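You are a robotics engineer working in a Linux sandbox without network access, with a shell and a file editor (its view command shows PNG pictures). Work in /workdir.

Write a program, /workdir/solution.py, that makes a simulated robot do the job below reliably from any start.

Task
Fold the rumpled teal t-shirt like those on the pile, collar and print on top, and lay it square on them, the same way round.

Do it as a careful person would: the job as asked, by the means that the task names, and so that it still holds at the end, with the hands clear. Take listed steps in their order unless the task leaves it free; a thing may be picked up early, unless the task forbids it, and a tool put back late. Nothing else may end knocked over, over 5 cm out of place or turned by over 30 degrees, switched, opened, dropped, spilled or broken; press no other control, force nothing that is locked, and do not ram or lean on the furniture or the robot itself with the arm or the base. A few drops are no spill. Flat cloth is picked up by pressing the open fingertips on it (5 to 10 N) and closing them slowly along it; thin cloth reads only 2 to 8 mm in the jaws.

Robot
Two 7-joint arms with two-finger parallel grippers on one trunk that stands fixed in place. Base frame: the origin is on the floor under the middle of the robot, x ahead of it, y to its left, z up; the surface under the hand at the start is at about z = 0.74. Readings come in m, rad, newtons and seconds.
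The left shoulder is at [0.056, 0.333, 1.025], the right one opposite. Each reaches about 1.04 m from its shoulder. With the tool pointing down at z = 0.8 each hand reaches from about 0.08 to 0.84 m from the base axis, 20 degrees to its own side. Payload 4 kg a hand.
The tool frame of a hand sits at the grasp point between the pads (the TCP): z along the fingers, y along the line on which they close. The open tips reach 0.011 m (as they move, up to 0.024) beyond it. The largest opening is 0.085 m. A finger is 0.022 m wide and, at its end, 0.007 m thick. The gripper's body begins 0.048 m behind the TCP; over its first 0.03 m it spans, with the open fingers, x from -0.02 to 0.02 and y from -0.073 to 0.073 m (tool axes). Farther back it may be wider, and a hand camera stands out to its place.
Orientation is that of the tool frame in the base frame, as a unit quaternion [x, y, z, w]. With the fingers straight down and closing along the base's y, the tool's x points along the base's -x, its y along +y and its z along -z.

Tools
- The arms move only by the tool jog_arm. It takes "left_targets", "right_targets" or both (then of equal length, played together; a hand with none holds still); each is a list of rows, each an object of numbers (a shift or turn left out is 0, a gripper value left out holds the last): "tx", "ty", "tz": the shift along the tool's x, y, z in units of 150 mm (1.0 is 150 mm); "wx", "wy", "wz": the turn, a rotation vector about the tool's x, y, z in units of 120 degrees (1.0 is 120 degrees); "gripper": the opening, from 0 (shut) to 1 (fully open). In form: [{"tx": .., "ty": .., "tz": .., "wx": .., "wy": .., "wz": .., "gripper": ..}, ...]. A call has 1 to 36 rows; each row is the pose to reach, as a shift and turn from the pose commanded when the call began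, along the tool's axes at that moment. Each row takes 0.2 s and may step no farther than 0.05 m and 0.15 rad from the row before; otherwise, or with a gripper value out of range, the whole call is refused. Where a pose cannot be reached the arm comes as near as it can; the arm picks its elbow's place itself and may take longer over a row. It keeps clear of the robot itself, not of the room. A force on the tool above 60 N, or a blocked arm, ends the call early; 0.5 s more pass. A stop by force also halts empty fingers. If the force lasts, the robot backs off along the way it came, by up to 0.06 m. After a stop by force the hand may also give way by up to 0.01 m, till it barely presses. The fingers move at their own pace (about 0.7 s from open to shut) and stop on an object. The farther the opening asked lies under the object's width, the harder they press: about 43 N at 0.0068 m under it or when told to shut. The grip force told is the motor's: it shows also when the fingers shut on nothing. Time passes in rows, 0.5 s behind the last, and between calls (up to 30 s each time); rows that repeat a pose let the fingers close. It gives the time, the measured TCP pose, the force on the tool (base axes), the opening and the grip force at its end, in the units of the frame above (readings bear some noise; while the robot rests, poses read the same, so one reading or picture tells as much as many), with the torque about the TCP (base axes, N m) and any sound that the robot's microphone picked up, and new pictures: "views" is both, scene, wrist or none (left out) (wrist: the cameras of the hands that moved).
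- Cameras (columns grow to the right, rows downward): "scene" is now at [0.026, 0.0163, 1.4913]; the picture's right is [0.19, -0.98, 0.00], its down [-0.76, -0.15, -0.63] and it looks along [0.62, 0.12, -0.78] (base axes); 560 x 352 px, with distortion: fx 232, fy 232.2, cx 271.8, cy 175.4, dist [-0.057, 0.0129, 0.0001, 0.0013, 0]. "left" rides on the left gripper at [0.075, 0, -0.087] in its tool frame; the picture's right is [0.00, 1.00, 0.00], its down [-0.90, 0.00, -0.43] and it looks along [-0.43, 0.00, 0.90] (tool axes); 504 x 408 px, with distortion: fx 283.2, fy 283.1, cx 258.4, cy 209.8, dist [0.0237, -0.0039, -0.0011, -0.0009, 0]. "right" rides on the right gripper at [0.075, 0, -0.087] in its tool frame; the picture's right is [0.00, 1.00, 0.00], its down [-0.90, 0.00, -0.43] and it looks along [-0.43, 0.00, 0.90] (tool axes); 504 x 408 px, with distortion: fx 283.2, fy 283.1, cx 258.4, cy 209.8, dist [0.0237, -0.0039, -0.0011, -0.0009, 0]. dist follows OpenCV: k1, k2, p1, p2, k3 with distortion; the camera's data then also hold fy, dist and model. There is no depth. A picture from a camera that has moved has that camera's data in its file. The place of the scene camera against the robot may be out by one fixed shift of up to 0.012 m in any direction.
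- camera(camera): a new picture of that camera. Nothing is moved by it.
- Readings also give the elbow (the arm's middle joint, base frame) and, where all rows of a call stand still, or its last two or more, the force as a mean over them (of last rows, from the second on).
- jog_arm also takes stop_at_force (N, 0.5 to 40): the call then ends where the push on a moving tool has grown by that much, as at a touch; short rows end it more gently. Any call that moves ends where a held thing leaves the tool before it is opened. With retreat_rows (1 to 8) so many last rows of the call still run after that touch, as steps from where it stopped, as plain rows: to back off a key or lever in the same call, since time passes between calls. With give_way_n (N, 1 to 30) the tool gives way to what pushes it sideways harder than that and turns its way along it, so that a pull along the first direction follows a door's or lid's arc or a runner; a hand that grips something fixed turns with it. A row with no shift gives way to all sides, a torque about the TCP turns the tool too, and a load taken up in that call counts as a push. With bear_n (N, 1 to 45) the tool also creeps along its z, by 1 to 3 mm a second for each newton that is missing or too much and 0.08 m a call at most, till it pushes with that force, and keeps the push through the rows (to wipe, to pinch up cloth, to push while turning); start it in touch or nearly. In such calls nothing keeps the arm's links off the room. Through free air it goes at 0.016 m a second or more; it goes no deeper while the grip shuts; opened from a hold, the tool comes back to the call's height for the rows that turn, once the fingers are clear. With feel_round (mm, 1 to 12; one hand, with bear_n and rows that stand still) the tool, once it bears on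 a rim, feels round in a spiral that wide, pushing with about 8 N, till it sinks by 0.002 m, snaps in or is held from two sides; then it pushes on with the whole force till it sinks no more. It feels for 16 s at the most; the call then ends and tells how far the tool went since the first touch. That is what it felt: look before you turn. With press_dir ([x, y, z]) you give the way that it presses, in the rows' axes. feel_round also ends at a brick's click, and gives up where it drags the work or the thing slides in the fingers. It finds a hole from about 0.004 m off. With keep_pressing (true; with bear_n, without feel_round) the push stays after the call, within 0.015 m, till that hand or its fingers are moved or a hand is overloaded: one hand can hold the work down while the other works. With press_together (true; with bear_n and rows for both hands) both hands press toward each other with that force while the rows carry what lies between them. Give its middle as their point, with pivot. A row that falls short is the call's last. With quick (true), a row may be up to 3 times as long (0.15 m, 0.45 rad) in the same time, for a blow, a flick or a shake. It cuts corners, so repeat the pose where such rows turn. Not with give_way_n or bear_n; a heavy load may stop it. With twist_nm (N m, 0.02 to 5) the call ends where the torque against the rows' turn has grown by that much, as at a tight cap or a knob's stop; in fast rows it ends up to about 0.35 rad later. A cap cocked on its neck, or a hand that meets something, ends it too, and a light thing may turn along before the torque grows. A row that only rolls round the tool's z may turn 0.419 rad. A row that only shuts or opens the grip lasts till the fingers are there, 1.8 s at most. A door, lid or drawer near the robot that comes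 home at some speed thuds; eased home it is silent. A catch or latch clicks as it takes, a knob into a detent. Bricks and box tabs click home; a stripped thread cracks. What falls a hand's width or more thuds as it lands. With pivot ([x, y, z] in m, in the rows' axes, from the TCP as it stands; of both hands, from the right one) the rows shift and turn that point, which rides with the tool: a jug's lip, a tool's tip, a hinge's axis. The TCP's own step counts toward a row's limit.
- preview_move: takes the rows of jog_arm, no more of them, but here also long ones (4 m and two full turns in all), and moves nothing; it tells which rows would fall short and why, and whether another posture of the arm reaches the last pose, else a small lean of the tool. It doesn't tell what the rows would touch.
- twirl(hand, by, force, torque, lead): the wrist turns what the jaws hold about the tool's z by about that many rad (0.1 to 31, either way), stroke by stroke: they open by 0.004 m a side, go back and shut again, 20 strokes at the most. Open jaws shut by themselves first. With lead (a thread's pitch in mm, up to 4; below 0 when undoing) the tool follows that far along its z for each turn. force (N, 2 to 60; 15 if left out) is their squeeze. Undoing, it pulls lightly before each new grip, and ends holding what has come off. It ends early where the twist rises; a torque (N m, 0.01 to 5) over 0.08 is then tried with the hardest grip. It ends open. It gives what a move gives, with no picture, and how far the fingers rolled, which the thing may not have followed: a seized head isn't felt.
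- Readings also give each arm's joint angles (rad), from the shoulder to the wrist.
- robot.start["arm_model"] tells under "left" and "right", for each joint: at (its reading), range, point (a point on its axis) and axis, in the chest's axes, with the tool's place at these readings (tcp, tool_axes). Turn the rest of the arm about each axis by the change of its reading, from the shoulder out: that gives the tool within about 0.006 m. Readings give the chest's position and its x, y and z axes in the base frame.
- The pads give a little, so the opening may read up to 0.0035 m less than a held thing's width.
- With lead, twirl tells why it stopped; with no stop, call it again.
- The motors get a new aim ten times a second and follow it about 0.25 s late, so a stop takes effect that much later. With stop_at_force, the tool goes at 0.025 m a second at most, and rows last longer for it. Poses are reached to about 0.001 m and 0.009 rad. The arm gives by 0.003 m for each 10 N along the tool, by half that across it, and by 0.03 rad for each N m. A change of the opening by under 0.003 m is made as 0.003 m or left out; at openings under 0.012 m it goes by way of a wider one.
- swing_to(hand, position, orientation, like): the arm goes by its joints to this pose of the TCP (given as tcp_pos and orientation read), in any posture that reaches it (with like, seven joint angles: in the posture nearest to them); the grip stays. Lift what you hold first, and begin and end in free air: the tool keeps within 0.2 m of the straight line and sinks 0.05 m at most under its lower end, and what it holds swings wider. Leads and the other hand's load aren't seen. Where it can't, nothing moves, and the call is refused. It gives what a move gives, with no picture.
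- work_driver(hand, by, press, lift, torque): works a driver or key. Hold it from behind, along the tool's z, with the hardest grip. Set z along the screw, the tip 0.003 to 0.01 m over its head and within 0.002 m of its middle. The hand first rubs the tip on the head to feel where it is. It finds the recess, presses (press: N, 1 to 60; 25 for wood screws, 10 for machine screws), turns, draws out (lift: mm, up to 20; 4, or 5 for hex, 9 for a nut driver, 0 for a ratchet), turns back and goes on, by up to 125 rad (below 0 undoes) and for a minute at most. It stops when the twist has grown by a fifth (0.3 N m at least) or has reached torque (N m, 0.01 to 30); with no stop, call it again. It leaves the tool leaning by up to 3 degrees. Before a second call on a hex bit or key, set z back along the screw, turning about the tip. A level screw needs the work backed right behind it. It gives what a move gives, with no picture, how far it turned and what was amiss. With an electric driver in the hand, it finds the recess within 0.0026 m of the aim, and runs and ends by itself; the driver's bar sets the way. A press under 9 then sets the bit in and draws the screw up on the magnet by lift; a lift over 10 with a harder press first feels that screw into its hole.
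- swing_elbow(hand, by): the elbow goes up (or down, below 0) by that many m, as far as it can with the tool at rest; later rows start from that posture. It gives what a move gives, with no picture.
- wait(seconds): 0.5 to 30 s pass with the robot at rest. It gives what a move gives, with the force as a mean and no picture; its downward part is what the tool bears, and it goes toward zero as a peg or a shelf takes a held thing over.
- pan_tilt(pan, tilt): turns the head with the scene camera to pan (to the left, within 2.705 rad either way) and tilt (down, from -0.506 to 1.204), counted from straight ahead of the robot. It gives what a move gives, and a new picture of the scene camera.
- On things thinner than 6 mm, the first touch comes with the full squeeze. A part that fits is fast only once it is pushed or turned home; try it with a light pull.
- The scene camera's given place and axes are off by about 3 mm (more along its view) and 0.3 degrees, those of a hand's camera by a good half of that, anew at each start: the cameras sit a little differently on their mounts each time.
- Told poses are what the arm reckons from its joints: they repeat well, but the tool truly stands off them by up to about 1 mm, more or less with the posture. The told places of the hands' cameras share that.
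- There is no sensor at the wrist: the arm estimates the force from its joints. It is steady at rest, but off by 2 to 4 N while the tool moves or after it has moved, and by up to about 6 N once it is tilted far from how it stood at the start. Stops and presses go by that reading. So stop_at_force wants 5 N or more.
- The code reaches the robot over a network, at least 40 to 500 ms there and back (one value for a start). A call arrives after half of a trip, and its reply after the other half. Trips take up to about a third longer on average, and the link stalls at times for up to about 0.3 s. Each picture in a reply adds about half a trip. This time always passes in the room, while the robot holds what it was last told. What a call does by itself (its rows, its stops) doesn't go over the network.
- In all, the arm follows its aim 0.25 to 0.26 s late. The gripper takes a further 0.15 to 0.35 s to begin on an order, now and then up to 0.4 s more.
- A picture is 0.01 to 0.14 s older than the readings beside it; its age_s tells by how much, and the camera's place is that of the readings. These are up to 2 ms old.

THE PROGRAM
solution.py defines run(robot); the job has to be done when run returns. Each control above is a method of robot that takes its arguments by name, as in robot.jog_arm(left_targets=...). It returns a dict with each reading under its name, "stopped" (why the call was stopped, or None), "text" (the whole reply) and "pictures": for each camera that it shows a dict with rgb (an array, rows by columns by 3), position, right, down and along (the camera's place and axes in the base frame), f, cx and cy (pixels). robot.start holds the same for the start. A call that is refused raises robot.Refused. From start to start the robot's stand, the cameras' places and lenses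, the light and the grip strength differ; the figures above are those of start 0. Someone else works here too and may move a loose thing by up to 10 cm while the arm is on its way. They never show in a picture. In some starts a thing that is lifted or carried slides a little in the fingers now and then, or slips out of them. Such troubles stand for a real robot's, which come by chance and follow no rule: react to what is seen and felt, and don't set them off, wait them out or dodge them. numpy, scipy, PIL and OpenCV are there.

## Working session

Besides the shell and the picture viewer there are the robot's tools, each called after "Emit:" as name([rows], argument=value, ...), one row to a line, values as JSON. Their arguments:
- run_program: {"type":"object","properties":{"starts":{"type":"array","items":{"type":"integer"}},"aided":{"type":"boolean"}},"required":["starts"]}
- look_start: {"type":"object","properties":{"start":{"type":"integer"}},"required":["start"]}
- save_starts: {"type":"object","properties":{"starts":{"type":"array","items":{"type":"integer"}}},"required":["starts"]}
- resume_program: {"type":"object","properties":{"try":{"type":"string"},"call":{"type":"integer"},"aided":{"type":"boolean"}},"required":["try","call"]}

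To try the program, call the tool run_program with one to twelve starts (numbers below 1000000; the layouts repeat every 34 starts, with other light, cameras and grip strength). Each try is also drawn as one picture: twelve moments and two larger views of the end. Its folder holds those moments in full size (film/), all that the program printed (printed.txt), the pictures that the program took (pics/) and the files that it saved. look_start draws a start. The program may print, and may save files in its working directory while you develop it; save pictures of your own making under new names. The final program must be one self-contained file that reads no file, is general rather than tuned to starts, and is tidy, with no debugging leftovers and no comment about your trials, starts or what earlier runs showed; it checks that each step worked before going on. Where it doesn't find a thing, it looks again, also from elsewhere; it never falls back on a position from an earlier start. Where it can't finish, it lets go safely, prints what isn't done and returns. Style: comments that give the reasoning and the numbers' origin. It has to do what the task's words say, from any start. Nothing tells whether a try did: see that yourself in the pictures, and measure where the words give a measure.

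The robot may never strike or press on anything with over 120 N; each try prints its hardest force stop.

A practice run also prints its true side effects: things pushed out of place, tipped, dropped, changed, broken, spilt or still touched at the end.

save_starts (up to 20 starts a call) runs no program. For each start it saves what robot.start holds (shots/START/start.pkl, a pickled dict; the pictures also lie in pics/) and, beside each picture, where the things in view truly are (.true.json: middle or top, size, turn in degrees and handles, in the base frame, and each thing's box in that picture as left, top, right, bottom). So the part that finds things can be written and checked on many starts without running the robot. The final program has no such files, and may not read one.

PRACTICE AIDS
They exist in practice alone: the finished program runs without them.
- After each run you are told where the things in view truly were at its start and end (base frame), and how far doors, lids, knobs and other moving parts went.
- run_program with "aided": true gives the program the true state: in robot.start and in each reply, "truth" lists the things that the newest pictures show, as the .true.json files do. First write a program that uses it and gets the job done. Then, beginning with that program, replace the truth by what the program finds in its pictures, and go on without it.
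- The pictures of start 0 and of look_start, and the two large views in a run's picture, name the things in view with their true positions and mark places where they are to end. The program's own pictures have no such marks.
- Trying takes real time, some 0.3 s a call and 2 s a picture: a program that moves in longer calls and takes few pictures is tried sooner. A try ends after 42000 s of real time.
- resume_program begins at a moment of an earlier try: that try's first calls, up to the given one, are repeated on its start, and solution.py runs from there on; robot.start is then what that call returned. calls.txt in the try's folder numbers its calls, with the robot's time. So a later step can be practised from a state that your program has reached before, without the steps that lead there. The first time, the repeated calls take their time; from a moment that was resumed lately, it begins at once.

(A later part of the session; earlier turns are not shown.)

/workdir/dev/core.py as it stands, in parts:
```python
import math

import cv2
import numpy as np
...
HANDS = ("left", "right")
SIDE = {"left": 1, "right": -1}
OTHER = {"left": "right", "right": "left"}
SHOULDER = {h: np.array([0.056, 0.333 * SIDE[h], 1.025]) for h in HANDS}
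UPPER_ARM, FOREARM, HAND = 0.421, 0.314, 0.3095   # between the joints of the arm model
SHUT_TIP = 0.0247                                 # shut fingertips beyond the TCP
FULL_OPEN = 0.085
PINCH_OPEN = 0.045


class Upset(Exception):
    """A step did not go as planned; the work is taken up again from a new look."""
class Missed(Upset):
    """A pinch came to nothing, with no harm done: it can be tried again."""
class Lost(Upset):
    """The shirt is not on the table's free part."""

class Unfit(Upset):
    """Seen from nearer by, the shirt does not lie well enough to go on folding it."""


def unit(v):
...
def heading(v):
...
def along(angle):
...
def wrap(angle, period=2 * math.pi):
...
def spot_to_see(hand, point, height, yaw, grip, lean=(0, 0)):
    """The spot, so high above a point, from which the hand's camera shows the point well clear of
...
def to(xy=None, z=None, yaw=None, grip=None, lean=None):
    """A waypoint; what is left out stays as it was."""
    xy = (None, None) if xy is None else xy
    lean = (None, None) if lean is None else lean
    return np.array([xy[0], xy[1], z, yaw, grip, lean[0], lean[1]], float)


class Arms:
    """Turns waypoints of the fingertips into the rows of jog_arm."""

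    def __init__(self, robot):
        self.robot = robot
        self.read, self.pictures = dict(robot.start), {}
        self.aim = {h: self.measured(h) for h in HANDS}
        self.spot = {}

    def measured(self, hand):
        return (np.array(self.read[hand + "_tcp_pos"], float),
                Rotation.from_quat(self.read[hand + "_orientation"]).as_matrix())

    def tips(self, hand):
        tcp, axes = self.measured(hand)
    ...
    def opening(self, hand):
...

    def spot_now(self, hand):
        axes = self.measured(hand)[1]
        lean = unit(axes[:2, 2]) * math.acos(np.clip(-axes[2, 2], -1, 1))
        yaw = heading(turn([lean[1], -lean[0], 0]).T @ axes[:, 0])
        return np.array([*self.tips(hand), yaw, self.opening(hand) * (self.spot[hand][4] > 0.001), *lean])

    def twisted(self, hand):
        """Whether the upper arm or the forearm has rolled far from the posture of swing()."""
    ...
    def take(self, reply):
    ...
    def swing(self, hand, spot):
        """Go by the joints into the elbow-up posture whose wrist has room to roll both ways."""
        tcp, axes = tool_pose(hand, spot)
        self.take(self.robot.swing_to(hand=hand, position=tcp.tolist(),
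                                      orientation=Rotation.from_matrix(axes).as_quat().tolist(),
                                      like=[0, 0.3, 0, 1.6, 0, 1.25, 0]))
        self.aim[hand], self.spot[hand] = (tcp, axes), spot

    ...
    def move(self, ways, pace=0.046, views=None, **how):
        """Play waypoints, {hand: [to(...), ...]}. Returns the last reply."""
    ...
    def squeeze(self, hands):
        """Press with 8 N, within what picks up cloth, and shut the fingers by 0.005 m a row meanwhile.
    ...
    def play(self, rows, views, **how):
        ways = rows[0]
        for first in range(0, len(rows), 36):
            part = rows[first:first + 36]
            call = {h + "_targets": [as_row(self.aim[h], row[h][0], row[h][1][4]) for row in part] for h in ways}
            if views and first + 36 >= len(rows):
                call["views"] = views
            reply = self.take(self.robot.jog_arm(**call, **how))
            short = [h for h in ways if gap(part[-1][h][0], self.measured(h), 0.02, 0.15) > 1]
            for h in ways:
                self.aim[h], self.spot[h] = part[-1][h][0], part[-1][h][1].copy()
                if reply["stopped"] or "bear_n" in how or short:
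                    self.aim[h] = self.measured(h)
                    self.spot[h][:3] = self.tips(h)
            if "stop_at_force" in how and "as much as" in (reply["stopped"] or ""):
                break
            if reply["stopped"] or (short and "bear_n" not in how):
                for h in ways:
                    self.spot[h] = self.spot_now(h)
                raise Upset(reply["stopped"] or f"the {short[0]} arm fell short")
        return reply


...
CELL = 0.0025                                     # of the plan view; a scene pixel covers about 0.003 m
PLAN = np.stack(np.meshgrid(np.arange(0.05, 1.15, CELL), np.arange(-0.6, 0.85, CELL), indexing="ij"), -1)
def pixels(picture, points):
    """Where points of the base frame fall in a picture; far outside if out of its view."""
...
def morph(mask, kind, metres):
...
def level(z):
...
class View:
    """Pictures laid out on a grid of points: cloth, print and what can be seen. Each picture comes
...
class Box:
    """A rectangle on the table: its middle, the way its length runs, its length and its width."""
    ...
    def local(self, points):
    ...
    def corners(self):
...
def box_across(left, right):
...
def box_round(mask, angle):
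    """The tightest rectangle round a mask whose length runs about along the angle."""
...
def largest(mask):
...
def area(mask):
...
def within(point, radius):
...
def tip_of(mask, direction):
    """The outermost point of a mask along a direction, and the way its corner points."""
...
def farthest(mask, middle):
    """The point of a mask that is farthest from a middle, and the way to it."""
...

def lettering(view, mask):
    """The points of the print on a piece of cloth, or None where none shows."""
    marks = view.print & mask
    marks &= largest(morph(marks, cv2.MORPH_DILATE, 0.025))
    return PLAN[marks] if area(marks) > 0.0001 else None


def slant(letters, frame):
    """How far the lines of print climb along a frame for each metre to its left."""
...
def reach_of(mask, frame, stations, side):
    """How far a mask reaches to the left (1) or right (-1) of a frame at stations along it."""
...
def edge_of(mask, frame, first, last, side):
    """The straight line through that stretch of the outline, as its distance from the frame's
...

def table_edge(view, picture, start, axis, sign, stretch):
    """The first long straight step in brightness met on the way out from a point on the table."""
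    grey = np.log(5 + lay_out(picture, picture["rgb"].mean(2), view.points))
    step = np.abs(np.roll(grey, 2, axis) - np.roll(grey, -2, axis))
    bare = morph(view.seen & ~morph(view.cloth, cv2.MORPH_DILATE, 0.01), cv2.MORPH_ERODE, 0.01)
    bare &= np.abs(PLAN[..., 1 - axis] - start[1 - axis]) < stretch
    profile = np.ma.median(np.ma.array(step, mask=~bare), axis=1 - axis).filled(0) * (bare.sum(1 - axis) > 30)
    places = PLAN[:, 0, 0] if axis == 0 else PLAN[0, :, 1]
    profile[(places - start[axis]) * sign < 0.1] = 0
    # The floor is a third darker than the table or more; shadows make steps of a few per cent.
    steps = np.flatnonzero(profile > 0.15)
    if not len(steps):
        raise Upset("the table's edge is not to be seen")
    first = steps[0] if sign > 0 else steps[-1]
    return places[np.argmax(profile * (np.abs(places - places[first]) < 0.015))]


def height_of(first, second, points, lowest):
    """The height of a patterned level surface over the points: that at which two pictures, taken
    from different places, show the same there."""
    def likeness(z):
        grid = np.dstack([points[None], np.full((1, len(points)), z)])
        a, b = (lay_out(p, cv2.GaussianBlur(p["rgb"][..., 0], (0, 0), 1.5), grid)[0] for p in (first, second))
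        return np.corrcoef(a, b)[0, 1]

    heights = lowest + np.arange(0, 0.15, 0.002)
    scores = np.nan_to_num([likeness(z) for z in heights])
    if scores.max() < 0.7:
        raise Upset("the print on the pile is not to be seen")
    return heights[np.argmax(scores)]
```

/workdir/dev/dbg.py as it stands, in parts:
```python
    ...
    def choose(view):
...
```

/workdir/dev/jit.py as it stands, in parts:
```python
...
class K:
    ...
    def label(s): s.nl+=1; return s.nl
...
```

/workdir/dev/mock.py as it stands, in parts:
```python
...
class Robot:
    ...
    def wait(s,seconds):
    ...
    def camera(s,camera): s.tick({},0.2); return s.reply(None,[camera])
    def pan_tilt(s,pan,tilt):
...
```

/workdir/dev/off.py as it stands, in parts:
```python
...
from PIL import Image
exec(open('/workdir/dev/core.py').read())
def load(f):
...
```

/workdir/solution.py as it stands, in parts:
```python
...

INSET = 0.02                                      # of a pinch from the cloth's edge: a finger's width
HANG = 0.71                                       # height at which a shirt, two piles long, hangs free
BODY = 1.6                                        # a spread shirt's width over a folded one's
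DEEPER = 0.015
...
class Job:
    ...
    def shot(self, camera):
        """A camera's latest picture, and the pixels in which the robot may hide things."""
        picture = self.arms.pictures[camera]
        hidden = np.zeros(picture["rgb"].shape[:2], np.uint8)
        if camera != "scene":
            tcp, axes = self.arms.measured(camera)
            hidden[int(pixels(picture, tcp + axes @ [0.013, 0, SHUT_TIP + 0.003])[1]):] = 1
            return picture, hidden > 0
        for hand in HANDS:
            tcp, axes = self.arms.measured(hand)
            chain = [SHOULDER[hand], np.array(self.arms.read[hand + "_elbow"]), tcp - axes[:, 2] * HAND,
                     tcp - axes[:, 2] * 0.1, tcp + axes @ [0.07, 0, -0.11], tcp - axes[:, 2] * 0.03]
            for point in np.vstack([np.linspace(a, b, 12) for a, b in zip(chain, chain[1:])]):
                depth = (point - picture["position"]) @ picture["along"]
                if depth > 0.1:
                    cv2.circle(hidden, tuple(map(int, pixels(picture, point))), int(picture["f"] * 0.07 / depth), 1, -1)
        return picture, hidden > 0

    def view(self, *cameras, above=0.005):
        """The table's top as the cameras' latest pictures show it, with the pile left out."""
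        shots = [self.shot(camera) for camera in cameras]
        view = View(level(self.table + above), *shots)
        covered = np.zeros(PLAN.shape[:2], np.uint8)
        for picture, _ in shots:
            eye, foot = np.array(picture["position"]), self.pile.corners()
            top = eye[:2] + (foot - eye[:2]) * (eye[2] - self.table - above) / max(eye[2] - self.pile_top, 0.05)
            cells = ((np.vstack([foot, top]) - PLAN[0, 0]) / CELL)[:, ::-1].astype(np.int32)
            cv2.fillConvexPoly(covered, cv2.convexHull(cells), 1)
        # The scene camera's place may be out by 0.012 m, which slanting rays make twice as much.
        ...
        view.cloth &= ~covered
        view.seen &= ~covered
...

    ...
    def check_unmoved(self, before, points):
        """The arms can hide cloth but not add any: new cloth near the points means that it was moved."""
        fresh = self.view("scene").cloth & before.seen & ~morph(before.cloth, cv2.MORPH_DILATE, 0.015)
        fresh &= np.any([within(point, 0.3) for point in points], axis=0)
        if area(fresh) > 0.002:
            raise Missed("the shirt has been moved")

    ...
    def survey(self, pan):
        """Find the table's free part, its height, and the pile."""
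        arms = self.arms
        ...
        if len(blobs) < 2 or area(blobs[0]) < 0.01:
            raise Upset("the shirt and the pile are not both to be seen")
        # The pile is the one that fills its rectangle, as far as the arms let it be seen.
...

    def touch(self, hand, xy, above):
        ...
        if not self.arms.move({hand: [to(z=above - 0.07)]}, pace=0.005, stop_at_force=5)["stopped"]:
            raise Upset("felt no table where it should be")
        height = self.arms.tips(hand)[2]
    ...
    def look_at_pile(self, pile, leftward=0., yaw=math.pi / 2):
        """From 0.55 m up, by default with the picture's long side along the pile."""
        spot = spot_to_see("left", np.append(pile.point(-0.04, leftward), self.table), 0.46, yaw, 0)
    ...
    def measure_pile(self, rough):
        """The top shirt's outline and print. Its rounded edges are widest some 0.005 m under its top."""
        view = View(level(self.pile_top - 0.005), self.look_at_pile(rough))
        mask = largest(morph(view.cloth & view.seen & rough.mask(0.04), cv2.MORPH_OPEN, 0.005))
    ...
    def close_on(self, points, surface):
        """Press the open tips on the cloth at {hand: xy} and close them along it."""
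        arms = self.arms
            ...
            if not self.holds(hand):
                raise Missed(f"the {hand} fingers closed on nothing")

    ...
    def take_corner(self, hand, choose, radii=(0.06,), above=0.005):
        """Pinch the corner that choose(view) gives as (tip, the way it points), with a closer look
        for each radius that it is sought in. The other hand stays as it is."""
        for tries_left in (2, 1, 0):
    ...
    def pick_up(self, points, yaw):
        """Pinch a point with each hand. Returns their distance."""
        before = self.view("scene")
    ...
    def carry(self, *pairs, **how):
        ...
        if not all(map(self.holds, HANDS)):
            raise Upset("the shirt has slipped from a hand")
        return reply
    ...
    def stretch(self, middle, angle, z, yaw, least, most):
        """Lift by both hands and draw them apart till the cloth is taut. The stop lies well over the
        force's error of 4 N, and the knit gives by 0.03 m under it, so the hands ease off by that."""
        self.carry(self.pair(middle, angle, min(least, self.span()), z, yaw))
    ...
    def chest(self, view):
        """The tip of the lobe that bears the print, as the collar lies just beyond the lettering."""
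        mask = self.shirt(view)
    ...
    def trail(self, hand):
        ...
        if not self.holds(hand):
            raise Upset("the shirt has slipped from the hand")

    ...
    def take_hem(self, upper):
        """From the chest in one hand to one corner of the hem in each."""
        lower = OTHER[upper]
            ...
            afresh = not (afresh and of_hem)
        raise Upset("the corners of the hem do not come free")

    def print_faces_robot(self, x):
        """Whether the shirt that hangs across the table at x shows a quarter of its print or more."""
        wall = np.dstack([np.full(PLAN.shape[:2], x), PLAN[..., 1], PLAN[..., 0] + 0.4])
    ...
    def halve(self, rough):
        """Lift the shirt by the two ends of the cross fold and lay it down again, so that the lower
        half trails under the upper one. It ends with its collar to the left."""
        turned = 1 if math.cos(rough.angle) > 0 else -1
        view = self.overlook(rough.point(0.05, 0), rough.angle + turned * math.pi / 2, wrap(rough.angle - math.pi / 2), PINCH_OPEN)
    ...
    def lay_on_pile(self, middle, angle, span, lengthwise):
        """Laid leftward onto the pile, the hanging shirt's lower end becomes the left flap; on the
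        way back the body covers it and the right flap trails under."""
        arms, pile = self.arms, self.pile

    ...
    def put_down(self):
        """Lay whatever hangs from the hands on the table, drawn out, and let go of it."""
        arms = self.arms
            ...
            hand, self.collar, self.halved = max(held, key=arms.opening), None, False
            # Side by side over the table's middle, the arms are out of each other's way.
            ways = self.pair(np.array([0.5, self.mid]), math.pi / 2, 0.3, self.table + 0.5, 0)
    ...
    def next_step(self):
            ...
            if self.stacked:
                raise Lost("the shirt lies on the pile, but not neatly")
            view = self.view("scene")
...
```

View /workdir/dev/t.png

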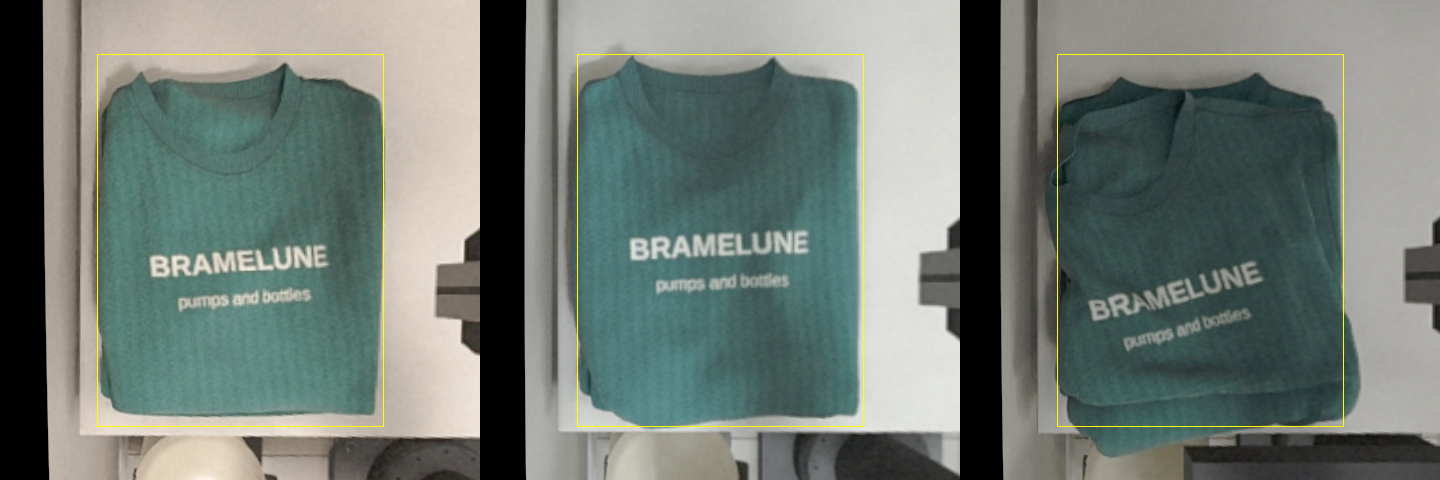

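```bash
cd /workdir/dev; cat > work.py <<'E'


# ---------------------------------------------------------------- the job

INSET = 0.02                  # of a pinch from the cloth's edge: a finger's width
HANG = 0.71                   # height at which a shirt, two piles long, hangs free
BODY = 1.6                    # a spread shirt's width over a folded one's
DEPTH = 0.72                  # of the table, less a margin to the wall behind it
NEAREST = 0.34                # least x at which the arms can hold the shirt at its full height
PANS = (0.15, -0.1, 0.4)      # the head's; each has the whole table in view
PATIENCE = 480                # s, the time of two rounds; after it no new round is begun


class Job:
    """The work goes through the stages unseen, rumpled, spread, halved, stacked and done."""

    def __init__(self, robot):
        self.robot, self.arms = robot, Arms(robot)
        self.stage, self.setbacks = "unseen", 0
        self.pans = itertools.cycle(PANS)
        self.table = 0.74         # till it has been felt
        self.near = self.right = self.mid = None          # the table's edges, and its free part's middle
        self.pile = self.pile_top = self.print_to_fold = self.print_points = None
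        self.collar = None        # the way it heads, where the shirt was laid down so
        self.shaken = 0           # how often it has hung by its shoulders since it hung by its hem
        self.pats = []            # places along the pile that are still to be pressed

    # ---- looking

    def shot(self, camera):
        """A camera's latest picture, and the pixels in which the robot may hide things."""
        picture = self.arms.pictures[camera]
        hidden = np.zeros(picture["rgb"].shape[:2], np.uint8)
        if camera != "scene":
            tcp, axes = self.arms.measured(camera)
            hidden[int(pixels(picture, tcp + axes @ [0.013, 0, SHUT_TIP + 0.003])[1]):] = 1
            return picture, hidden > 0
        # Each arm, with its hand and camera, fits into a chain of balls of 0.07 m radius.
        for hand in HANDS:
            tcp, axes = self.arms.measured(hand)
            chain = [SHOULDER[hand], np.array(self.arms.read[hand + "_elbow"]), tcp - axes[:, 2] * HAND,
                     tcp - axes[:, 2] * 0.1, tcp + axes @ [0.07, 0, -0.11], tcp - axes[:, 2] * 0.03]
            for point in np.vstack([np.linspace(a, b, 12) for a, b in zip(chain, chain[1:])]):
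                depth = (point - picture["position"]) @ picture["along"]
                if depth > 0.1:
                    middle = tuple(map(int, pixels(picture, point)))
                    cv2.circle(hidden, middle, int(picture["f"] * 0.07 / depth), 1, -1)
        return picture, hidden > 0

    def view(self, *cameras, above=0.005):
        """The table's top as the cameras' latest pictures show it, with the pile left out."""
        shots = [self.shot(camera) for camera in cameras]
        view = View(level(self.table + above), *shots)
        covered = np.zeros(PLAN.shape[:2], np.uint8)
        for picture, _ in shots:
            eye, foot = np.array(picture["position"]), self.pile.corners()
            top = eye[:2] + (foot - eye[:2]) * (eye[2] - self.table - above) / max(eye[2] - self.pile_top, 0.05)
            cells = ((np.vstack([foot, top]) - PLAN[0, 0]) / CELL)[:, ::-1].astype(np.int32)
            cv2.fillConvexPoly(covered, cv2.convexHull(cells), 1)
        # The scene camera's place may be out by 0.012 m, which slanting rays make twice as much.
        covered = morph(covered, cv2.MORPH_DILATE, 0.025 if "scene" in cameras else 0.015)
        # What hangs over the table's edges cannot be pinched.
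        x, y = PLAN[..., 0], PLAN[..., 1]
        covered |= (x < self.near + 0.01) | (x > self.near + DEPTH) | (y < self.right + 0.01)
        view.cloth &= ~covered
        view.seen &= ~covered
        return view

    def check_unmoved(self, before, points):
        """The arms can hide cloth but not add any: new cloth near the points means that it was moved.
        A shift of 0.03 m bares more than the 0.002 square metres that are let pass."""
        fresh = self.view("scene").cloth & before.seen & ~morph(before.cloth, cv2.MORPH_DILATE, 0.015)
        fresh &= np.any([within(point, 0.3) for point in points], axis=0)
        if area(fresh) > 0.002:
            raise Missed("the shirt has been moved")

    def park(self, hand):
        """Beside the table's free part, and out of the scene camera's way."""
        return to((0.42, 0.42 * SIDE[hand]), self.table + 0.3, 0, PINCH_OPEN, (0, 0))

    def clear_view(self):
        for hand in reversed(HANDS):
            if self.arms.twisted(hand):
                self.arms.swing(hand, self.park(hand))
        self.arms.move({h: [self.park(h)] for h in HANDS}, views="scene")

    def turn_head(self):
        self.arms.take(self.robot.pan_tilt(pan=next(self.pans), tilt=0.95))

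    def find_shirt(self):
        """The view and the shirt in it, from other pans if need be; None if it is not on the table."""
        self.clear_view()
        for _ in PANS:
            view = self.view("scene")
            with contextlib.suppress(Lost):
                return view, shirt_in(view)
            self.turn_head()
        return None

    def overlook(self, middle, angle, yaw, grip=PINCH_OPEN):
        """The shirt and its print as both hand cameras, 0.3 m apart on a line that heads for the left
        one, see them from 0.5 m up. That is true to about 0.003 m, unlike the scene camera."""
        points = {h: np.append(middle + along(angle) * SIDE[h] * 0.15, self.table) for h in HANDS}
        self.arms.move({h: [spot_to_see(h, points[h], 0.4, yaw, grip)] for h in HANDS}, views="both")
        view = self.view(*HANDS)
        mask = shirt_in(view)
        return mask, lettering(view, mask)

    def survey(self):
        """Find the table's free part, its height, and the pile."""
        arms = self.arms
        for hand in HANDS:
            arms.swing(hand, to((0.48, 0.3 * SIDE[hand]), self.table + 0.28, 0, FULL_OPEN, (0, 0)))
        self.turn_head()
        # Raised and held out, the left arm lets the head see under it.
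        arms.move({"left": [to((0.7, 0.2), 1.2, grip=PINCH_OPEN)], "right": [self.park("right")]}, views="scene")
        view = View(level(self.table), self.shot("scene"))
        labels, count = ndimage.label(view.cloth)
        blobs = sorted((labels == k for k in range(1, count + 1)), key=area)[-2:]
        if len(blobs) < 2 or area(blobs[0]) < 0.01:
            raise Upset("the shirt and the pile are not both to be seen")
        # The pile is the one that fills its rectangle, as far as the arms let it be seen.
        heap, pile = sorted(blobs, key=lambda m: area(m & view.seen) / area(box_round(m, 0).mask(CELL) & view.seen))
        middle, picture = PLAN[heap].mean(0), arms.pictures["scene"]
        self.near = table_edge(view, picture, middle, 0, -1, 0.25)
        self.right = table_edge(view, picture, (self.near + 0.12, middle[1]), 1, -1, 0.1)
        self.table = self.touch("right", (self.near + 0.15, self.right + 0.08), self.table + 0.02)
        self.pile = box_round(pile, 0)
        aside, above = (self.look_at_pile(leftward, 0)[0] for leftward in (-0.2, -0.02))
        self.pile_top = height_of(aside, above, PLAN[self.pile.mask(-0.07)], self.table)
        self.measure_pile()
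        self.mid = (self.right + self.pile.middle[1] - self.pile.width / 2) / 2
        self.stage = "rumpled"

    def touch(self, hand, xy, above):
        """The height of what lies under xy, felt with the fingertips and the least force that can be told."""
        self.arms.move({hand: [to(xy, above + 0.1), to(z=above)]})
        if not self.arms.move({hand: [to(z=above - 0.07)]}, pace=0.005, stop_at_force=5)["stopped"]:
            raise Upset("felt no table where it should be")
        height = self.arms.tips(hand)[2]
        self.arms.move({hand: [to(z=height + 0.1)]})
        return height

    def look_at_pile(self, leftward=0., yaw=math.pi / 2):
        """From 0.55 m up, by default with the picture's long side along the pile."""
        spot = spot_to_see("left", np.append(self.pile.point(-0.04, leftward), self.table), 0.46, yaw, 0)
        self.arms.move({"left": [spot], "right": [self.park("right")]}, views="both")
        return self.shot("left")

    def measure_pile(self):
        """The top shirt's outline and print. Its rounded edges are widest some 0.005 m under its top.
        A pile that is found well off its last place may be seen in part, and is looked at again."""
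        for _ in range(4):
            view = View(level(self.pile_top - 0.005), self.look_at_pile())
            mask = largest(morph(view.cloth & view.seen & self.pile.mask(0.04), cv2.MORPH_OPEN, 0.005))
            letters = lettering(view, morph(mask, cv2.MORPH_ERODE, 0.02))
            if letters is None:
                raise Upset("the print on the pile is not to be seen")
            last, self.pile = self.pile, box_round(mask, 0)
            if self.pile.mask()[~last.mask(0.03)].sum() == 0:
                break
        self.print_to_fold = self.pile.length / 2 + self.pile.local(letters.mean(0))[0]
        self.print_points = len(letters)

    # ---- handling

    def close_on(self, points, surface):
        """Press the open tips on the cloth at {hand: xy} and close them along it."""
        arms = self.arms
        # Counted from where the hands truly are, the way down ends 0.007 m up whatever they have sagged.
        for hand in points:
            arms.aim[hand] = arms.measured(hand)
        arms.move({h: [to(xy, surface + 0.045), to(z=surface + 0.007)] for h, xy in points.items()})
        arms.squeeze(list(points))
        for hand in points:
            if not self.holds(hand):
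                raise Missed(f"the {hand} fingers closed on nothing")

    def holds(self, hand):
        """Told to shut, yet open by half of what the thinnest pinch reads."""
        return self.arms.spot[hand][4] < 0.001 < self.arms.opening(hand)

    def take_corner(self, hand, choose, radii=(0.06,), above=0.005):
        """Pinch the corner that choose(view) gives as (tip, the way it points), with a closer look
        for each radius that it is sought in. The other hand stays as it is."""
        for tries_left in (2, 1, 0):
            try:
                before = self.view("scene")
                tip, out = choose(self.view("scene", above=above))
                for radius in radii:
                    yaw = corner_yaw(hand, tip, out)
                    spot = spot_to_see(hand, np.append(tip, self.table), 0.08 + 1.5 * radius, yaw, PINCH_OPEN)
                    self.arms.move({hand: [spot]}, views="both")
                    self.check_unmoved(before, [tip])
                    view = self.view(hand)
                    tip, way = tip_of(view.cloth & view.seen & within(tip, radius), out)
                self.close_on({hand: tip - unit(way + out) * INSET}, self.table)
                self.check_unmoved(before, [tip])
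                return
            except Missed:
                if not tries_left:
                    raise
                self.let_go([hand])

    def pick_up(self, points, yaw):
        """Pinch a point with each hand. Returns their distance."""
        before = self.view("scene")
        self.arms.move({h: [to(xy, self.table + 0.12, yaw, lean=(0, 0))] for h, xy in points.items()}, views="scene")
        self.check_unmoved(before, points.values())
        self.close_on(points, self.table)
        self.check_unmoved(before, points.values())
        return np.linalg.norm(points["left"] - points["right"])

    def let_go(self, hands, park=True):
        """Open, wait the 0.8 s that the fingers may take, back off along them, and rise."""
        ways = {}
        for hand in hands:
            here, back = self.arms.spot[hand][:3], -self.arms.aim[hand][1][:, 2]
            steps = [here + back * distance for distance in (0.002, 0.004, 0.006, 0.008, 0.07)]
            ways[hand] = [to(p[:2], p[2], grip=0.03) for p in steps] + [to(z=steps[-1][2] + 0.07)]
            if park:
                ways[hand].append(self.park(hand))
        self.arms.move(ways, views="scene")

    def abreast(self, x, span, height, yaw=None):
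        """Waypoints for both hands side by side, so high over the middle of the table's free part."""
        return pair(np.array([x, self.mid]), math.pi / 2, span, self.table + height, yaw)

    def carry(self, *pairs, **how):
        reply = self.arms.move({h: [p[h] for p in pairs] for h in HANDS}, **how)
        if not all(map(self.holds, HANDS)):
            raise Upset("the shirt has slipped from a hand")
        return reply

    def span(self):
        return np.linalg.norm(self.arms.tips("left") - self.arms.tips("right"))

    def stretch(self, middle, angle, height, yaw, least, most):
        """Lift by both hands and draw them apart till the cloth is taut. The stop lies well over the
        force's error of 4 N, and the knit gives by 0.03 m under it, so the hands ease off by that."""
        z = self.table + height
        self.carry(pair(middle, angle, min(least, self.span()), z, yaw))
        if not self.carry(pair(middle, angle, most, z), pace=0.005, stop_at_force=7, views="scene")["stopped"]:
            return most
        span = self.span() - 0.03
        self.carry(pair(middle, angle, span, z), views="scene")
        return span

    def put_down(self):
        """Lay whatever hangs from the hands on the table, drawn out, and let go of it."""
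        arms = self.arms
        held = [h for h in HANDS if self.holds(h) and arms.spot[h][2] > self.table + 0.1]
        if held:
            hand, self.collar, self.stage = max(held, key=arms.opening), None, "rumpled"
            # Side by side over the table's middle, the arms are out of each other's way.
            ways = self.abreast(0.5, 0.3, 0.5, 0)
            for h in HANDS:
                ways[h][4:] = 0 if h == hand else PINCH_OPEN, 0, 0
            arms.move({h: [to(z=arms.spot[h][2] + 0.03, grip=ways[h][4]), ways[h]] for h in HANDS})
            self.trail(hand)
            arms.move({hand: [to((self.near + 0.15, self.mid + 0.2 * SIDE[hand]), self.table + 0.05)]})
        self.let_go(HANDS, park=False)

    # ---- spreading

    def chest(self, view):
        """The tip of the lobe that bears the print, as the collar lies just beyond the lettering."""
        mask = shirt_in(view)
        letters = lettering(view, mask)
        if letters is not None:
            return farthest(mask & within(letters.mean(0), 0.09), PLAN[mask].mean(0))
        return farthest(mask, PLAN[mask].mean(0)) if self.collar is None else tip_of(mask, along(self.collar))

    def take_chest(self):
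        """Pinch the shirt near its collar, on a heap whose lobes stand some 0.025 m high. Returns the hand."""
        self.clear_view()
        hand = "left" if self.chest(self.view("scene", above=0.025))[0][1] > 0.02 else "right"
        self.take_corner(hand, self.chest, (0.09, 0.03), above=0.025)
        return hand

    def take_off_pile(self):
        """Pinch the shirt on the pile beside its collar, so that one corner of the hem will hang lowest;
        further in after a miss. On so soft a bed the fingers take the top layers alone. Returns the hand."""
        xy, surface = self.pile.point(*np.array([0.1, -0.07]) / (1 + self.setbacks)), self.pile_top + 0.015
        self.arms.move({"left": [to(xy, surface + 0.13, 0, PINCH_OPEN, (0, 0))]})
        self.close_on({"left": xy}, surface)
        self.arms.move({"left": [to(z=surface + 0.33)]})
        return "left"

    def trail(self, hand):
        """Let the shirt hang from one hand, then draw out two thirds of it, going down no faster than
        along, so that its lowest corner lies alone on the other hand's side."""
        side, free = SIDE[hand], OTHER[hand]
        way = [to(z=min(self.arms.spot[hand][2] + 0.15, self.table + HANG)),
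               to((0.55, self.mid - 0.19 * side), self.table + HANG, 0, lean=(0, 0)),
               to((0.55, self.mid + 0.29 * side), self.table + 0.29)]
        self.arms.move({hand: way, free: [self.park(free)] * 3}, views="scene")
        if not self.holds(hand):
            raise Upset("the shirt has slipped from the hand")

    def take_hem(self, upper):
        """From the chest in one hand to one corner of the hem in each."""
        lower = OTHER[upper]
        # The shirt is laid toward the robot and askew, which brings the free corner to the upper hand's side.
        skew = -0.26 * SIDE[lower]
        end = np.array([self.near + 0.08, self.mid - 0.04 * SIDE[lower]])
        first_corner, other_corner = corner_toward((0, SIDE[lower])), corner_toward(along(skew + 0.45 * SIDE[lower]))
        afresh = True
        for _ in range(5):
            # Hung by its chest, a shirt's lowest point is a corner of the hem.
            if afresh:
                self.trail(upper)
            self.take_corner(lower, first_corner if afresh else other_corner)
            # Hung by chest and corner, some 0.55 m apart, its lowest point is the hem's other corner,
            # less than the hem's width under the hands: lay it down so.
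            span = self.stretch(end + along(skew) * 0.48, skew + math.pi / 2, 0.48, 0, 0.44, 0.72)
            self.carry(pair(end, skew + math.pi / 2, span, self.table + 0.06), views="scene")
            ahead, aside = Box(self.arms.tips(lower)[:2], skew).local(other_corner(self.view("scene"))[0])
            # A corner that lies more toward the chest than ahead belongs to a sleeve. One that lies much
            # closer than the hem is wide tells that the hand has a bunch; it had better take that one.
            of_hem = abs(aside) < ahead
            if of_hem and 0.55 < math.hypot(ahead, aside) / (BODY * self.pile.width) < 1.15:
                self.let_go([upper])
                self.take_corner(upper, other_corner)
                return
            self.let_go([lower])
            afresh = not (afresh and of_hem)
        raise Upset("the corners of the hem do not come free")

    def print_faces_robot(self, x):
        """Whether the shirt that hangs across the table at x shows a quarter of its print or more."""
        wall = np.dstack([np.full(PLAN.shape[:2], x), PLAN[..., 1], PLAN[..., 0] + 0.4])
        view = View(wall, self.shot("scene"))
        sheet = largest(view.cloth & (np.abs(wall[..., 1] - self.mid) < 0.33) & (wall[..., 2] > self.table + 0.08))
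        return (view.print & sheet).sum() > self.print_points / 4

    def spread(self, upper):
        """Hang the shirt by its hem and lay it down along the table's depth. The face that looks away
        from where the hands go comes to lie on top, so the print's side decides the way."""
        self.stage, self.collar, self.shaken = "rumpled", None, 0
        self.take_hem(upper)
        # The hem is 0.45 m wide, and a pinch may lie 0.06 m off its corner. At x = 0.62 the head sees the print.
        span = self.stretch(np.array([0.62, self.mid]), math.pi / 2, HANG, 0, 0.33, 0.52)
        first, last = self.near + DEPTH - 0.04, max(self.near - 0.01, 0.25)
        if self.print_faces_robot(0.62):
            first, last = max(self.near + 0.03, NEAREST), first
        # Going down no faster than along, the hands keep the cloth that is laid from bunching.
        self.carry(self.abreast(first, span, HANG))
        self.carry(self.abreast(last, span, max(0.025, HANG - 0.02 - abs(last - first))))
        self.stage, self.collar = "spread", 0 if first > last else math.pi
        self.let_go(HANDS)

    def shake_out(self, chest):
        """Hang the shirt by its shoulders, drawn taut, and lay it down again the same way round. That
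        takes out the shear and the pleats which the hem leaves. Returns whether the shoulders were there."""
        mask, letters = self.overlook(chest.point(0.08, 0), math.pi / 2, 0)
        ends = None if letters is None else shoulders(mask, letters, chest.angle)
        if ends is None:
            return False
        span = self.pick_up(dict(zip(HANDS, sorted(ends, key=lambda end: -end[1]))), 0)
        # The collar comes to lie 0.08 m beyond the hands, and has to stay on the table and in their reach.
        away = math.cos(chest.angle) > 0
        if away:
            first, last = max(self.near + 0.03, NEAREST), min(self.near + DEPTH - 0.1, 0.86)
        else:
            first, last = self.near + DEPTH - 0.03, self.near + 0.11
        # The way out is shorter than the shirt, so the hem is left lying, unless that has not done it before.
        low = abs(last - first) + 0.02
        top = low if away and not self.shaken else HANG - 0.06
        self.shaken += 1
        span = self.stretch(np.array([min(first, 0.62), self.mid]), math.pi / 2, top, 0, span, 0.52)
        self.carry(self.abreast(first, span, top))
        self.carry(self.abreast(first, span, low), self.abreast(last, span, 0.02), self.abreast(last, span, 0.015),
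                   pace=0.04)
        self.let_go(HANDS)
        return True

    # ---- folding

    def fold_line(self, mask, letters, angle):
        """A Box as wide as the spread shirt on the line where it is to be halved, heading for the collar,
        and the shirt's worst flaw as a share of what is allowed."""
        frame = Box(letters.mean(0), angle)
        for _ in range(3):
            # The sleeves end 0.1 m under the print.
            (left, one, stray), (right, two, other) = (edge_of(mask, frame, -0.33, -0.13, side) for side in (1, -1))
            frame = Box(frame.middle, (one + two) / 2)
        # The print slants with the knit's rows, but more with wrinkles, so under half of its slant is followed.
        # The pinches and the bend of the fold take up 0.009 m of cloth.
        taper, climb, depth = one - two, slant(letters, frame), self.print_to_fold + 0.009
        sides = left - taper * depth / 2, taper * depth / 2 - right
        line = box_across(*[frame.point(0.4 * climb * y - depth, y) for y in sides])
        below = reach_of(mask, Box(line.middle, frame.angle + math.pi / 2), (-0.14, 0, 0.14), 1).min()
        aside, ahead = neckline(mask, frame)
        # Each limit is what would put an edge or the collar of the folded shirt out by about 0.025 m.
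        flaws = (abs(line.width - BODY * self.pile.width) / 0.045,            # pleats along the body
                 abs(left - right) / 0.04,                                    # front twisted against back
                 abs(climb) / 0.17, abs(taper) / 0.3, max(stray, other) / 0.012,
                 abs(aside) / 0.025, (self.pile.length - self.print_to_fold - ahead) / 0.028,
                 (0.27 - below) / 0.08)                                       # hem turned back toward the fold
        return line, max(flaws)

    def halve(self, chest, allowed):
        """Lift the shirt by the two ends of the cross fold and lay it down again, so that the lower
        half trails under the upper one. It ends with its collar to the left, where the pile is.
        Returns whether the shirt was spread well enough for that."""
        turned = 1 if math.cos(chest.angle) > 0 else -1
        mask, letters = self.overlook(chest.point(-0.12, 0), math.pi / 2, -turned * math.pi / 2)
        if letters is None:
            return False
        line, flaw = self.fold_line(mask, letters, chest.angle)
        if not flaw < allowed:
            return False
        yaw, across = wrap(line.angle - math.pi / 2), (1 + turned) * math.pi / 2
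        span = self.pick_up({h: line.point(0, turned * SIDE[h] * (line.width / 2 - INSET)) for h in HANDS}, yaw)
        # Both halves hang clear at this height, and 0.012 m of stretch keeps the fold from sagging.
        high = self.pile.length + 0.04
        taut = max(span, BODY * self.pile.width - 2 * INSET) + 0.012
        span = self.stretch(line.middle, yaw + across, high - 0.03, yaw, span, taut)
        # The hand nearer to the robot has to stay out of the other arm's way, so the turn ends 0.17 rad
        # short of a right angle and the right hand leans off.
        goal = Box((max(self.near + 0.24, 0.5), self.mid - 0.19 + 0.06 * turned), math.pi / 2 - 0.17 * turned)
        start, last = goal.point(high + 0.03, 0), goal.angle - math.pi / 2

        def hands(place, yaw, height, lean):
            both = pair(place, yaw + across, span, self.table + height, yaw)
            both["right"][5:] = along(yaw + math.pi / 2) * lean
            return both

        self.carry(*[hands(line.middle + (start - line.middle) * s, yaw + (last - yaw) * s, high, 0.45 * s)
                     for s in np.linspace(0, 1, 7)[1:]])
        self.carry(hands(goal.middle, last, 0.02, 0.3), pace=0.035)
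        self.stage, self.collar = "halved", goal.angle
        self.let_go(HANDS)
        return True

    def half_shirt(self, mask, letters, angle):
        """A Box in the middle of the cross fold, heading for the collar and as long as the halved shirt,
        and the shirt's worst flaw as a share of what is allowed."""
        middle = letters.mean(0)
        for _ in range(2):
            below, across, stray = edge_of(mask, Box(middle, angle + math.pi / 2), -0.17, 0.17, 1)
            angle = across - math.pi / 2
        extra, aside = below - self.print_to_fold, neckline(mask, Box(middle, angle))[0]
        # Where collar and print are out of line, both get near the middle, and the collar nearer.
        half = Box(Box(middle, angle).point(-below, 0.6 * aside), angle, self.pile.length + extra)
        # Each limit is what would put an edge or the print of the folded shirt out by about 0.025 m.
        return half, max(abs(extra) / 0.02, abs(slant(letters, half)) / 0.15, stray / 0.012, abs(aside) / 0.047)

    def stack(self, chest, allowed):
        """Hang the halved shirt by its right side fold and take it to the pile. Returns whether it was
        halved well enough for that."""
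        # The pile is measured anew, as someone may have moved it meanwhile.
        self.measure_pile()
        pile = self.pile
        # The fingers open wider than for other pinches, to take up four layers.
        mask, letters = self.overlook(chest.point(0.015, -0.03), chest.angle, chest.angle, 0.06)
        if letters is None:
            return False
        half, flaw = self.half_shirt(mask, letters, chest.angle)
        if not flaw < allowed:
            return False
        # The upper pinch must take both the shoulder and the hem, which is shorter where that is longer.
        side = 0.004 - pile.width / 2
        top = reach_of(mask, Box(half.middle, half.angle + math.pi / 2), [side], -1)[0]
        ends = {"left": min(top - 0.035, pile.length - 0.062 - abs(half.length - pile.length)), "right": 0.022}
        span = self.pick_up({h: half.point(end, side) for h, end in ends.items()}, half.angle) + 0.008
        self.stage, self.collar = "rumpled", None
        # The cross fold bulges out behind the lower pinch, so the hands go 0.014 m further ahead.
        between = sum(ends.values()) / 2
        self.lay_on_pile(half.point(between, side), half.angle, span, between - half.length / 2 + 0.014)
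        return True

    def lay_on_pile(self, middle, angle, span, lengthwise):
        """Laid leftward onto the pile, the hanging shirt's lower end becomes the left flap; on the
        way back the body covers it and the right flap trails under. Both hands are then on the robot's
        left, one behind the other, and lean so that their wrists and cameras pass each other."""
        arms, pile = self.arms, self.pile

        def hands(place, angle, z, left=(0, 0), right=0., twist=0.):
            both = pair(place, angle, span, z, angle)
            both["left"][5:] = left
            both["right"][3] += twist
            both["right"][5:] = along(angle + twist + math.pi / 2) * right
            return both

        def over(leftward, height, *leans):
            return hands(pile.point(lengthwise, leftward), pile.angle, self.pile_top + height, *leans)

        # Body, flap and sleeve hang 0.5 m long. On the way down, height and leftward place add up to
        # `line`, so that one pile's width of cloth still hangs when the flap reaches the left edge;
        # the bend of the fold takes up 0.01 m, and the cloth runs 0.025 m ahead of the hands.
        high, aloft = 0.52, np.array([0.56, self.mid + 0.03])
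        line, turn_at = 1.5 * pile.width - 0.01, pile.width / 2 - 0.025
        self.carry(hands(middle, angle, self.table + 0.03), hands(aloft, angle, self.pile_top + high))
        self.carry(*[hands(aloft, angle + (pile.angle - angle) * s, self.pile_top + high, (0.6 * s, 0), 0.9 * s, 0.26 * s)
                     for s in np.linspace(0, 1, 7)[1:]], over(line - high, high, (0.6, 0), 1.2, 0.26), pace=0.04)
        # A pause and a slow pace keep the cloth from swinging.
        arms.take(self.robot.wait(seconds=1))
        self.carry(over(turn_at, line - turn_at, (0.25, 0.45), 1.2, 0.26),
                   over(turn_at, line - pile.width / 2, (0.25, 0.45), 1.2, 0.26), pace=0.028)
        # The pinched ridge falls outward when it is let go, so it ends a finger's width inside the edge.
        self.carry(over(INSET - pile.width / 2, 0.022, (0, 0.7), 0.7), pace=0.028)
        self.stage, self.pats = "stacked", [0.09, -0.02, -0.11]
        self.let_go(HANDS, park=False)
        arms.move({"left": [to(z=self.table + 0.35, lean=(0, 0))],
                   "right": [to((0.4, self.mid - 0.05), self.table + 0.25)]})

    def pat_down(self):
        """Press the left fold flat, which the laying has left standing as a loop some 0.05 m high."""
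        arms, pile = self.arms, self.pile
        while self.pats:
            xy = pile.point(self.pats[0], pile.width / 2 - 0.03)
            above = to(xy, self.pile_top + 0.09, pile.angle - math.pi / 2, 0.07, (0, 0.3))
            arms.move({"left": [above, to(z=self.pile_top + 0.045)], "right": [self.park("right")] * 2})
            arms.move({"left": [to(z=self.pile_top)]}, pace=0.005, stop_at_force=8)
            arms.move({"left": [above]})
            del self.pats[0]

    def lies_square(self):
        """Whether the print lies where the pile's does, and no edge stands out over the pile's. Seen from
        above, the higher shirt's edges seem 0.005 m further out than they are."""
        pile = self.pile
        view = View(level(self.pile_top + 0.015), self.look_at_pile())
        mask = largest(view.cloth & view.seen & pile.mask(0.2))
        letters = lettering(view, morph(mask, cv2.MORPH_ERODE, 0.02))
        if letters is None or len(letters) < 0.7 * self.print_points:
            return False
        over = np.abs(pile.local(PLAN[mask])).max(0) - np.array([pile.length, pile.width]) / 2
        shift = pile.local(letters.mean(0)) - (self.print_to_fold - pile.length / 2, 0)
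        return over.max() < 0.021 and np.abs(shift).max() < 0.03 and abs(slant(letters, pile)) < 0.12

    # ---- deciding

    def late(self):
        return self.arms.read["clock"] - self.robot.start["clock"] > PATIENCE

    def go_on(self, chest):
        """Take a spread or halved shirt one step further. Returns whether it lay well enough for that.
        More is let pass as the means to better it run out."""
        if self.stage == "halved":
            return self.stack(chest, 2.5 if self.late() else 1)
        return (self.shaken > 0 and self.halve(chest, 0.85 + 0.15 * self.shaken)
                or self.shaken < 3 and self.shake_out(chest)
                or self.late() and self.halve(chest, 2.5))

    def next_step(self):
        """Look how the shirt lies and take it one step further, or else begin a new round."""
        if self.stage == "unseen":
            self.survey()
            return
        found = None
        if self.stage == "stacked":
            self.pat_down()
            if self.lies_square():
                self.stage = "done"
                return
        else:
            found = self.find_shirt()
        # A step that has failed twice running is not tried a third time.
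        if found and self.stage != "rumpled" and self.setbacks < 2:
            letters = lettering(*found)
            if letters is not None and self.go_on(Box(letters.mean(0), self.collar)):
                return
        if self.late():
            raise OutOfTime()
        if self.stage != "rumpled":
            print(f"The shirt is not {self.stage} neatly; beginning anew.")
        self.spread(self.take_chest() if found else self.take_off_pile())


UNDONE = {"unseen": "the shirt and the pile were not found",
          "rumpled": "the shirt is neither folded nor laid square on the pile",
          "spread": "the shirt lies on the table, not folded",
          "halved": "the shirt lies on the table, folded once only",
          "stacked": "the shirt lies on the pile, but not neatly"}


def run(robot):
    job = Job(robot)
    troubles = (Upset, robot.Refused)
    while job.stage != "done" and job.setbacks < 6:
        try:
            if job.setbacks:
                job.put_down()
            job.next_step()
            job.setbacks = 0
        except troubles as trouble:
            job.setbacks += 1
            print(f"Setback: {trouble}")
        except OutOfTime:
            break
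    if job.stage == "done":
        print("The shirt lies folded and square on the pile.")
        return
    for step in (job.put_down, job.clear_view):
        with contextlib.suppress(*troubles):
            step()
    print(f"Not done: {UNDONE[job.stage]}.")
E
python - <<'E'
s=open('/workdir/dev/core.py').read()
s=s.replace('''import math

import cv2''','''"""Fold a rumpled t-shirt like those on a pile, and lay it square on them.

Gravity does the work: a shirt that hangs taut between two pinches is flat, and laid down while the
hands move along, it stays flat. So the shirt is
  1. hung by its chest, which brings out one corner of the hem and then the other,
  2. hung by the hem and laid on the table, print up,
  3. hung by the shoulders and laid again, till it lies even,
  4. hung by the cross fold and laid down halved,
  5. hung by one side fold and laid to and fro on the pile, which folds both sides under.
It is looked at before each step and at the end, and what has not turned out well is done again.
The folds are placed by the pile's own size and print. Lengths are in m and angles in rad.
"""
import contextlib
import itertools
import math

import cv2''')
s=s.replace('''PINCH_OPEN = 0.045
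''','''PINCH_OPEN = 0.045                                # gathers a ridge of about a finger's width
''')
s=s.replace('''class Unfit(Upset):
    """Seen from nearer by, the shirt does not lie well enough to go on folding it."""
''','''class OutOfTime(Exception):
    """It is too late to begin another round."""
''')
s=s.replace('''    return np.array([xy[0], xy[1], z, yaw, grip, lean[0], lean[1]], float)

''','''    return np.array([xy[0], xy[1], z, yaw, grip, lean[0], lean[1]], float)


def pair(middle, angle, span, z, yaw=None):
    """Waypoints for both hands, `span` apart on a line that heads for the left one."""
    return {h: to(middle + along(angle) * SIDE[h] * span / 2, z, yaw) for h in HANDS}


def corner_yaw(hand, tip, out):
    """The fingers close across a corner; but beyond 0.7 m, where the hand has to lean, across the arm,
    so that both tips still come down on the table."""
    arm = tip - SHOULDER[hand][:2]
    if np.linalg.norm(arm) > 0.7:
        return heading(arm)
    return wrap(heading(out) - 0.2 * SIDE[hand], math.pi) + 0.2 * SIDE[hand]

''')
s=s.replace('''        self.spot = {}

''','''        self.spot = {h: self.spot_now(h, FULL_OPEN) for h in HANDS}

''')
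s=s.replace('''    def spot_now(self, hand):
''','''    def spot_now(self, hand, grip):
        """The spot at which a hand stands; one that was told to shut stays so."""
''').replace("self.opening(hand) * (self.spot[hand][4] > 0.001), *lean])","self.opening(hand) * (grip > 0.001), *lean])").replace("self.spot[h] = self.spot_now(h)","self.spot[h] = self.spot_now(h, self.spot[h][4])")
s=s.replace('''def lettering(view, mask):''','''def shirt_in(view):
    """The largest piece of cloth in a view, if that is the size of a palm at least."""
    mask = largest(morph(view.cloth, cv2.MORPH_OPEN, 0.005))
    if area(mask) < 0.004:
        raise Lost("the shirt is not to be seen on the table")
    return view.cloth & morph(mask, cv2.MORPH_DILATE, 0.01)


def corner_toward(direction):
    return lambda view: tip_of(shirt_in(view), direction)


def lettering(view, mask):''')
s=s.replace('''def table_edge(''','''def neckline(mask, frame):
    """How far to the left of a frame and how far ahead the middle between the collar's tips lies.
    They stand out of the outline level with each other, 0.14 m apart, with a dip between them."""
    stations = np.arange(-0.13, 0.131, 0.005)
    tops = reach_of(mask, Box(frame.middle, frame.angle + math.pi / 2), stations, -1)
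    left, dip, right = tops[28:], tops[14:-14], tops[:-28]
    best = np.argmax(left + right - dip - np.abs(left - right) / 2)
    return stations[14 + best], (left + right)[best] / 2


def shoulders(mask, letters, angle):
    """The two points at which to pinch the shoulders, or None unless both lie out. They end 0.21 m from
    the neck, and where the outline has dropped 0.09 m under the collar it is no longer theirs."""
    middle = letters.mean(0)
    # A slant of the print is mostly a turn of the whole chest, and for the rest a shear.
    frame = Box(middle, angle - 0.7 * np.clip(slant(letters, Box(middle, angle)), -0.3, 0.3))
    across = Box(middle, frame.angle + math.pi / 2)
    collar = reach_of(mask, across, np.linspace(-0.1, 0.1, 21), -1).max()
    ends = []
    for side in (1, -1):
        stations = side * np.arange(0.09, 0.22, 0.005)
        tops = reach_of(mask, across, stations, -1)
        on_shoulder = np.flatnonzero((np.hypot(stations, collar - tops) < 0.21) & (collar - tops < 0.09))
        # The collar lies 0.18 m over the print, unless it is turned under or something lies beyond it.
        if not (len(on_shoulder) and 0.11 < collar < 0.22):
            return None
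        edge = frame.point(tops[on_shoulder[-1]], stations[on_shoulder[-1]])
        ends.append(edge + unit(middle - edge) * 0.022)
    return ends


def table_edge(''')
open('/workdir/dev/core.py','w').write(s)
E
cat core.py work.py > /tmp/final.py; python -m pyflakes /tmp/final.py 2>&1 | head; awk 'length>120' /tmp/final.py; python -c "
import pickle; d=pickle.load(open('/workdir/shots/3/start.pkl','rb')); print({k:(v if k in('clock','left_opening') else '') for k,v in d.items()})"
```

```text
python3.13: No module named pyflakes
        self.carry(*[hands(aloft, angle + (pile.angle - angle) * s, self.pile_top + high, (0.6 * s, 0), 0.9 * s, 0.26 * s)
{'stopped': '', 'text': '', 'clock': 0.0, 'left_tcp_pos': '', 'left_orientation': '', 'left_wrist_force': '', 'left_torque': '', 'left_opening': 0.0853, 'left_grasp_force': '', 'left_joint angles': '', 'left_elbow': '', 'right_tcp_pos': '', 'right_orientation': '', 'right_wrist_force': '', 'right_torque': '', 'right_opening': '', 'right_grasp_force': '', 'right_joint angles': '', 'right_elbow': '', 'chest position': '', 'chest axes': '', 'head pan, tilt': '', 'pictures': '', 'arm_model': ''}
```

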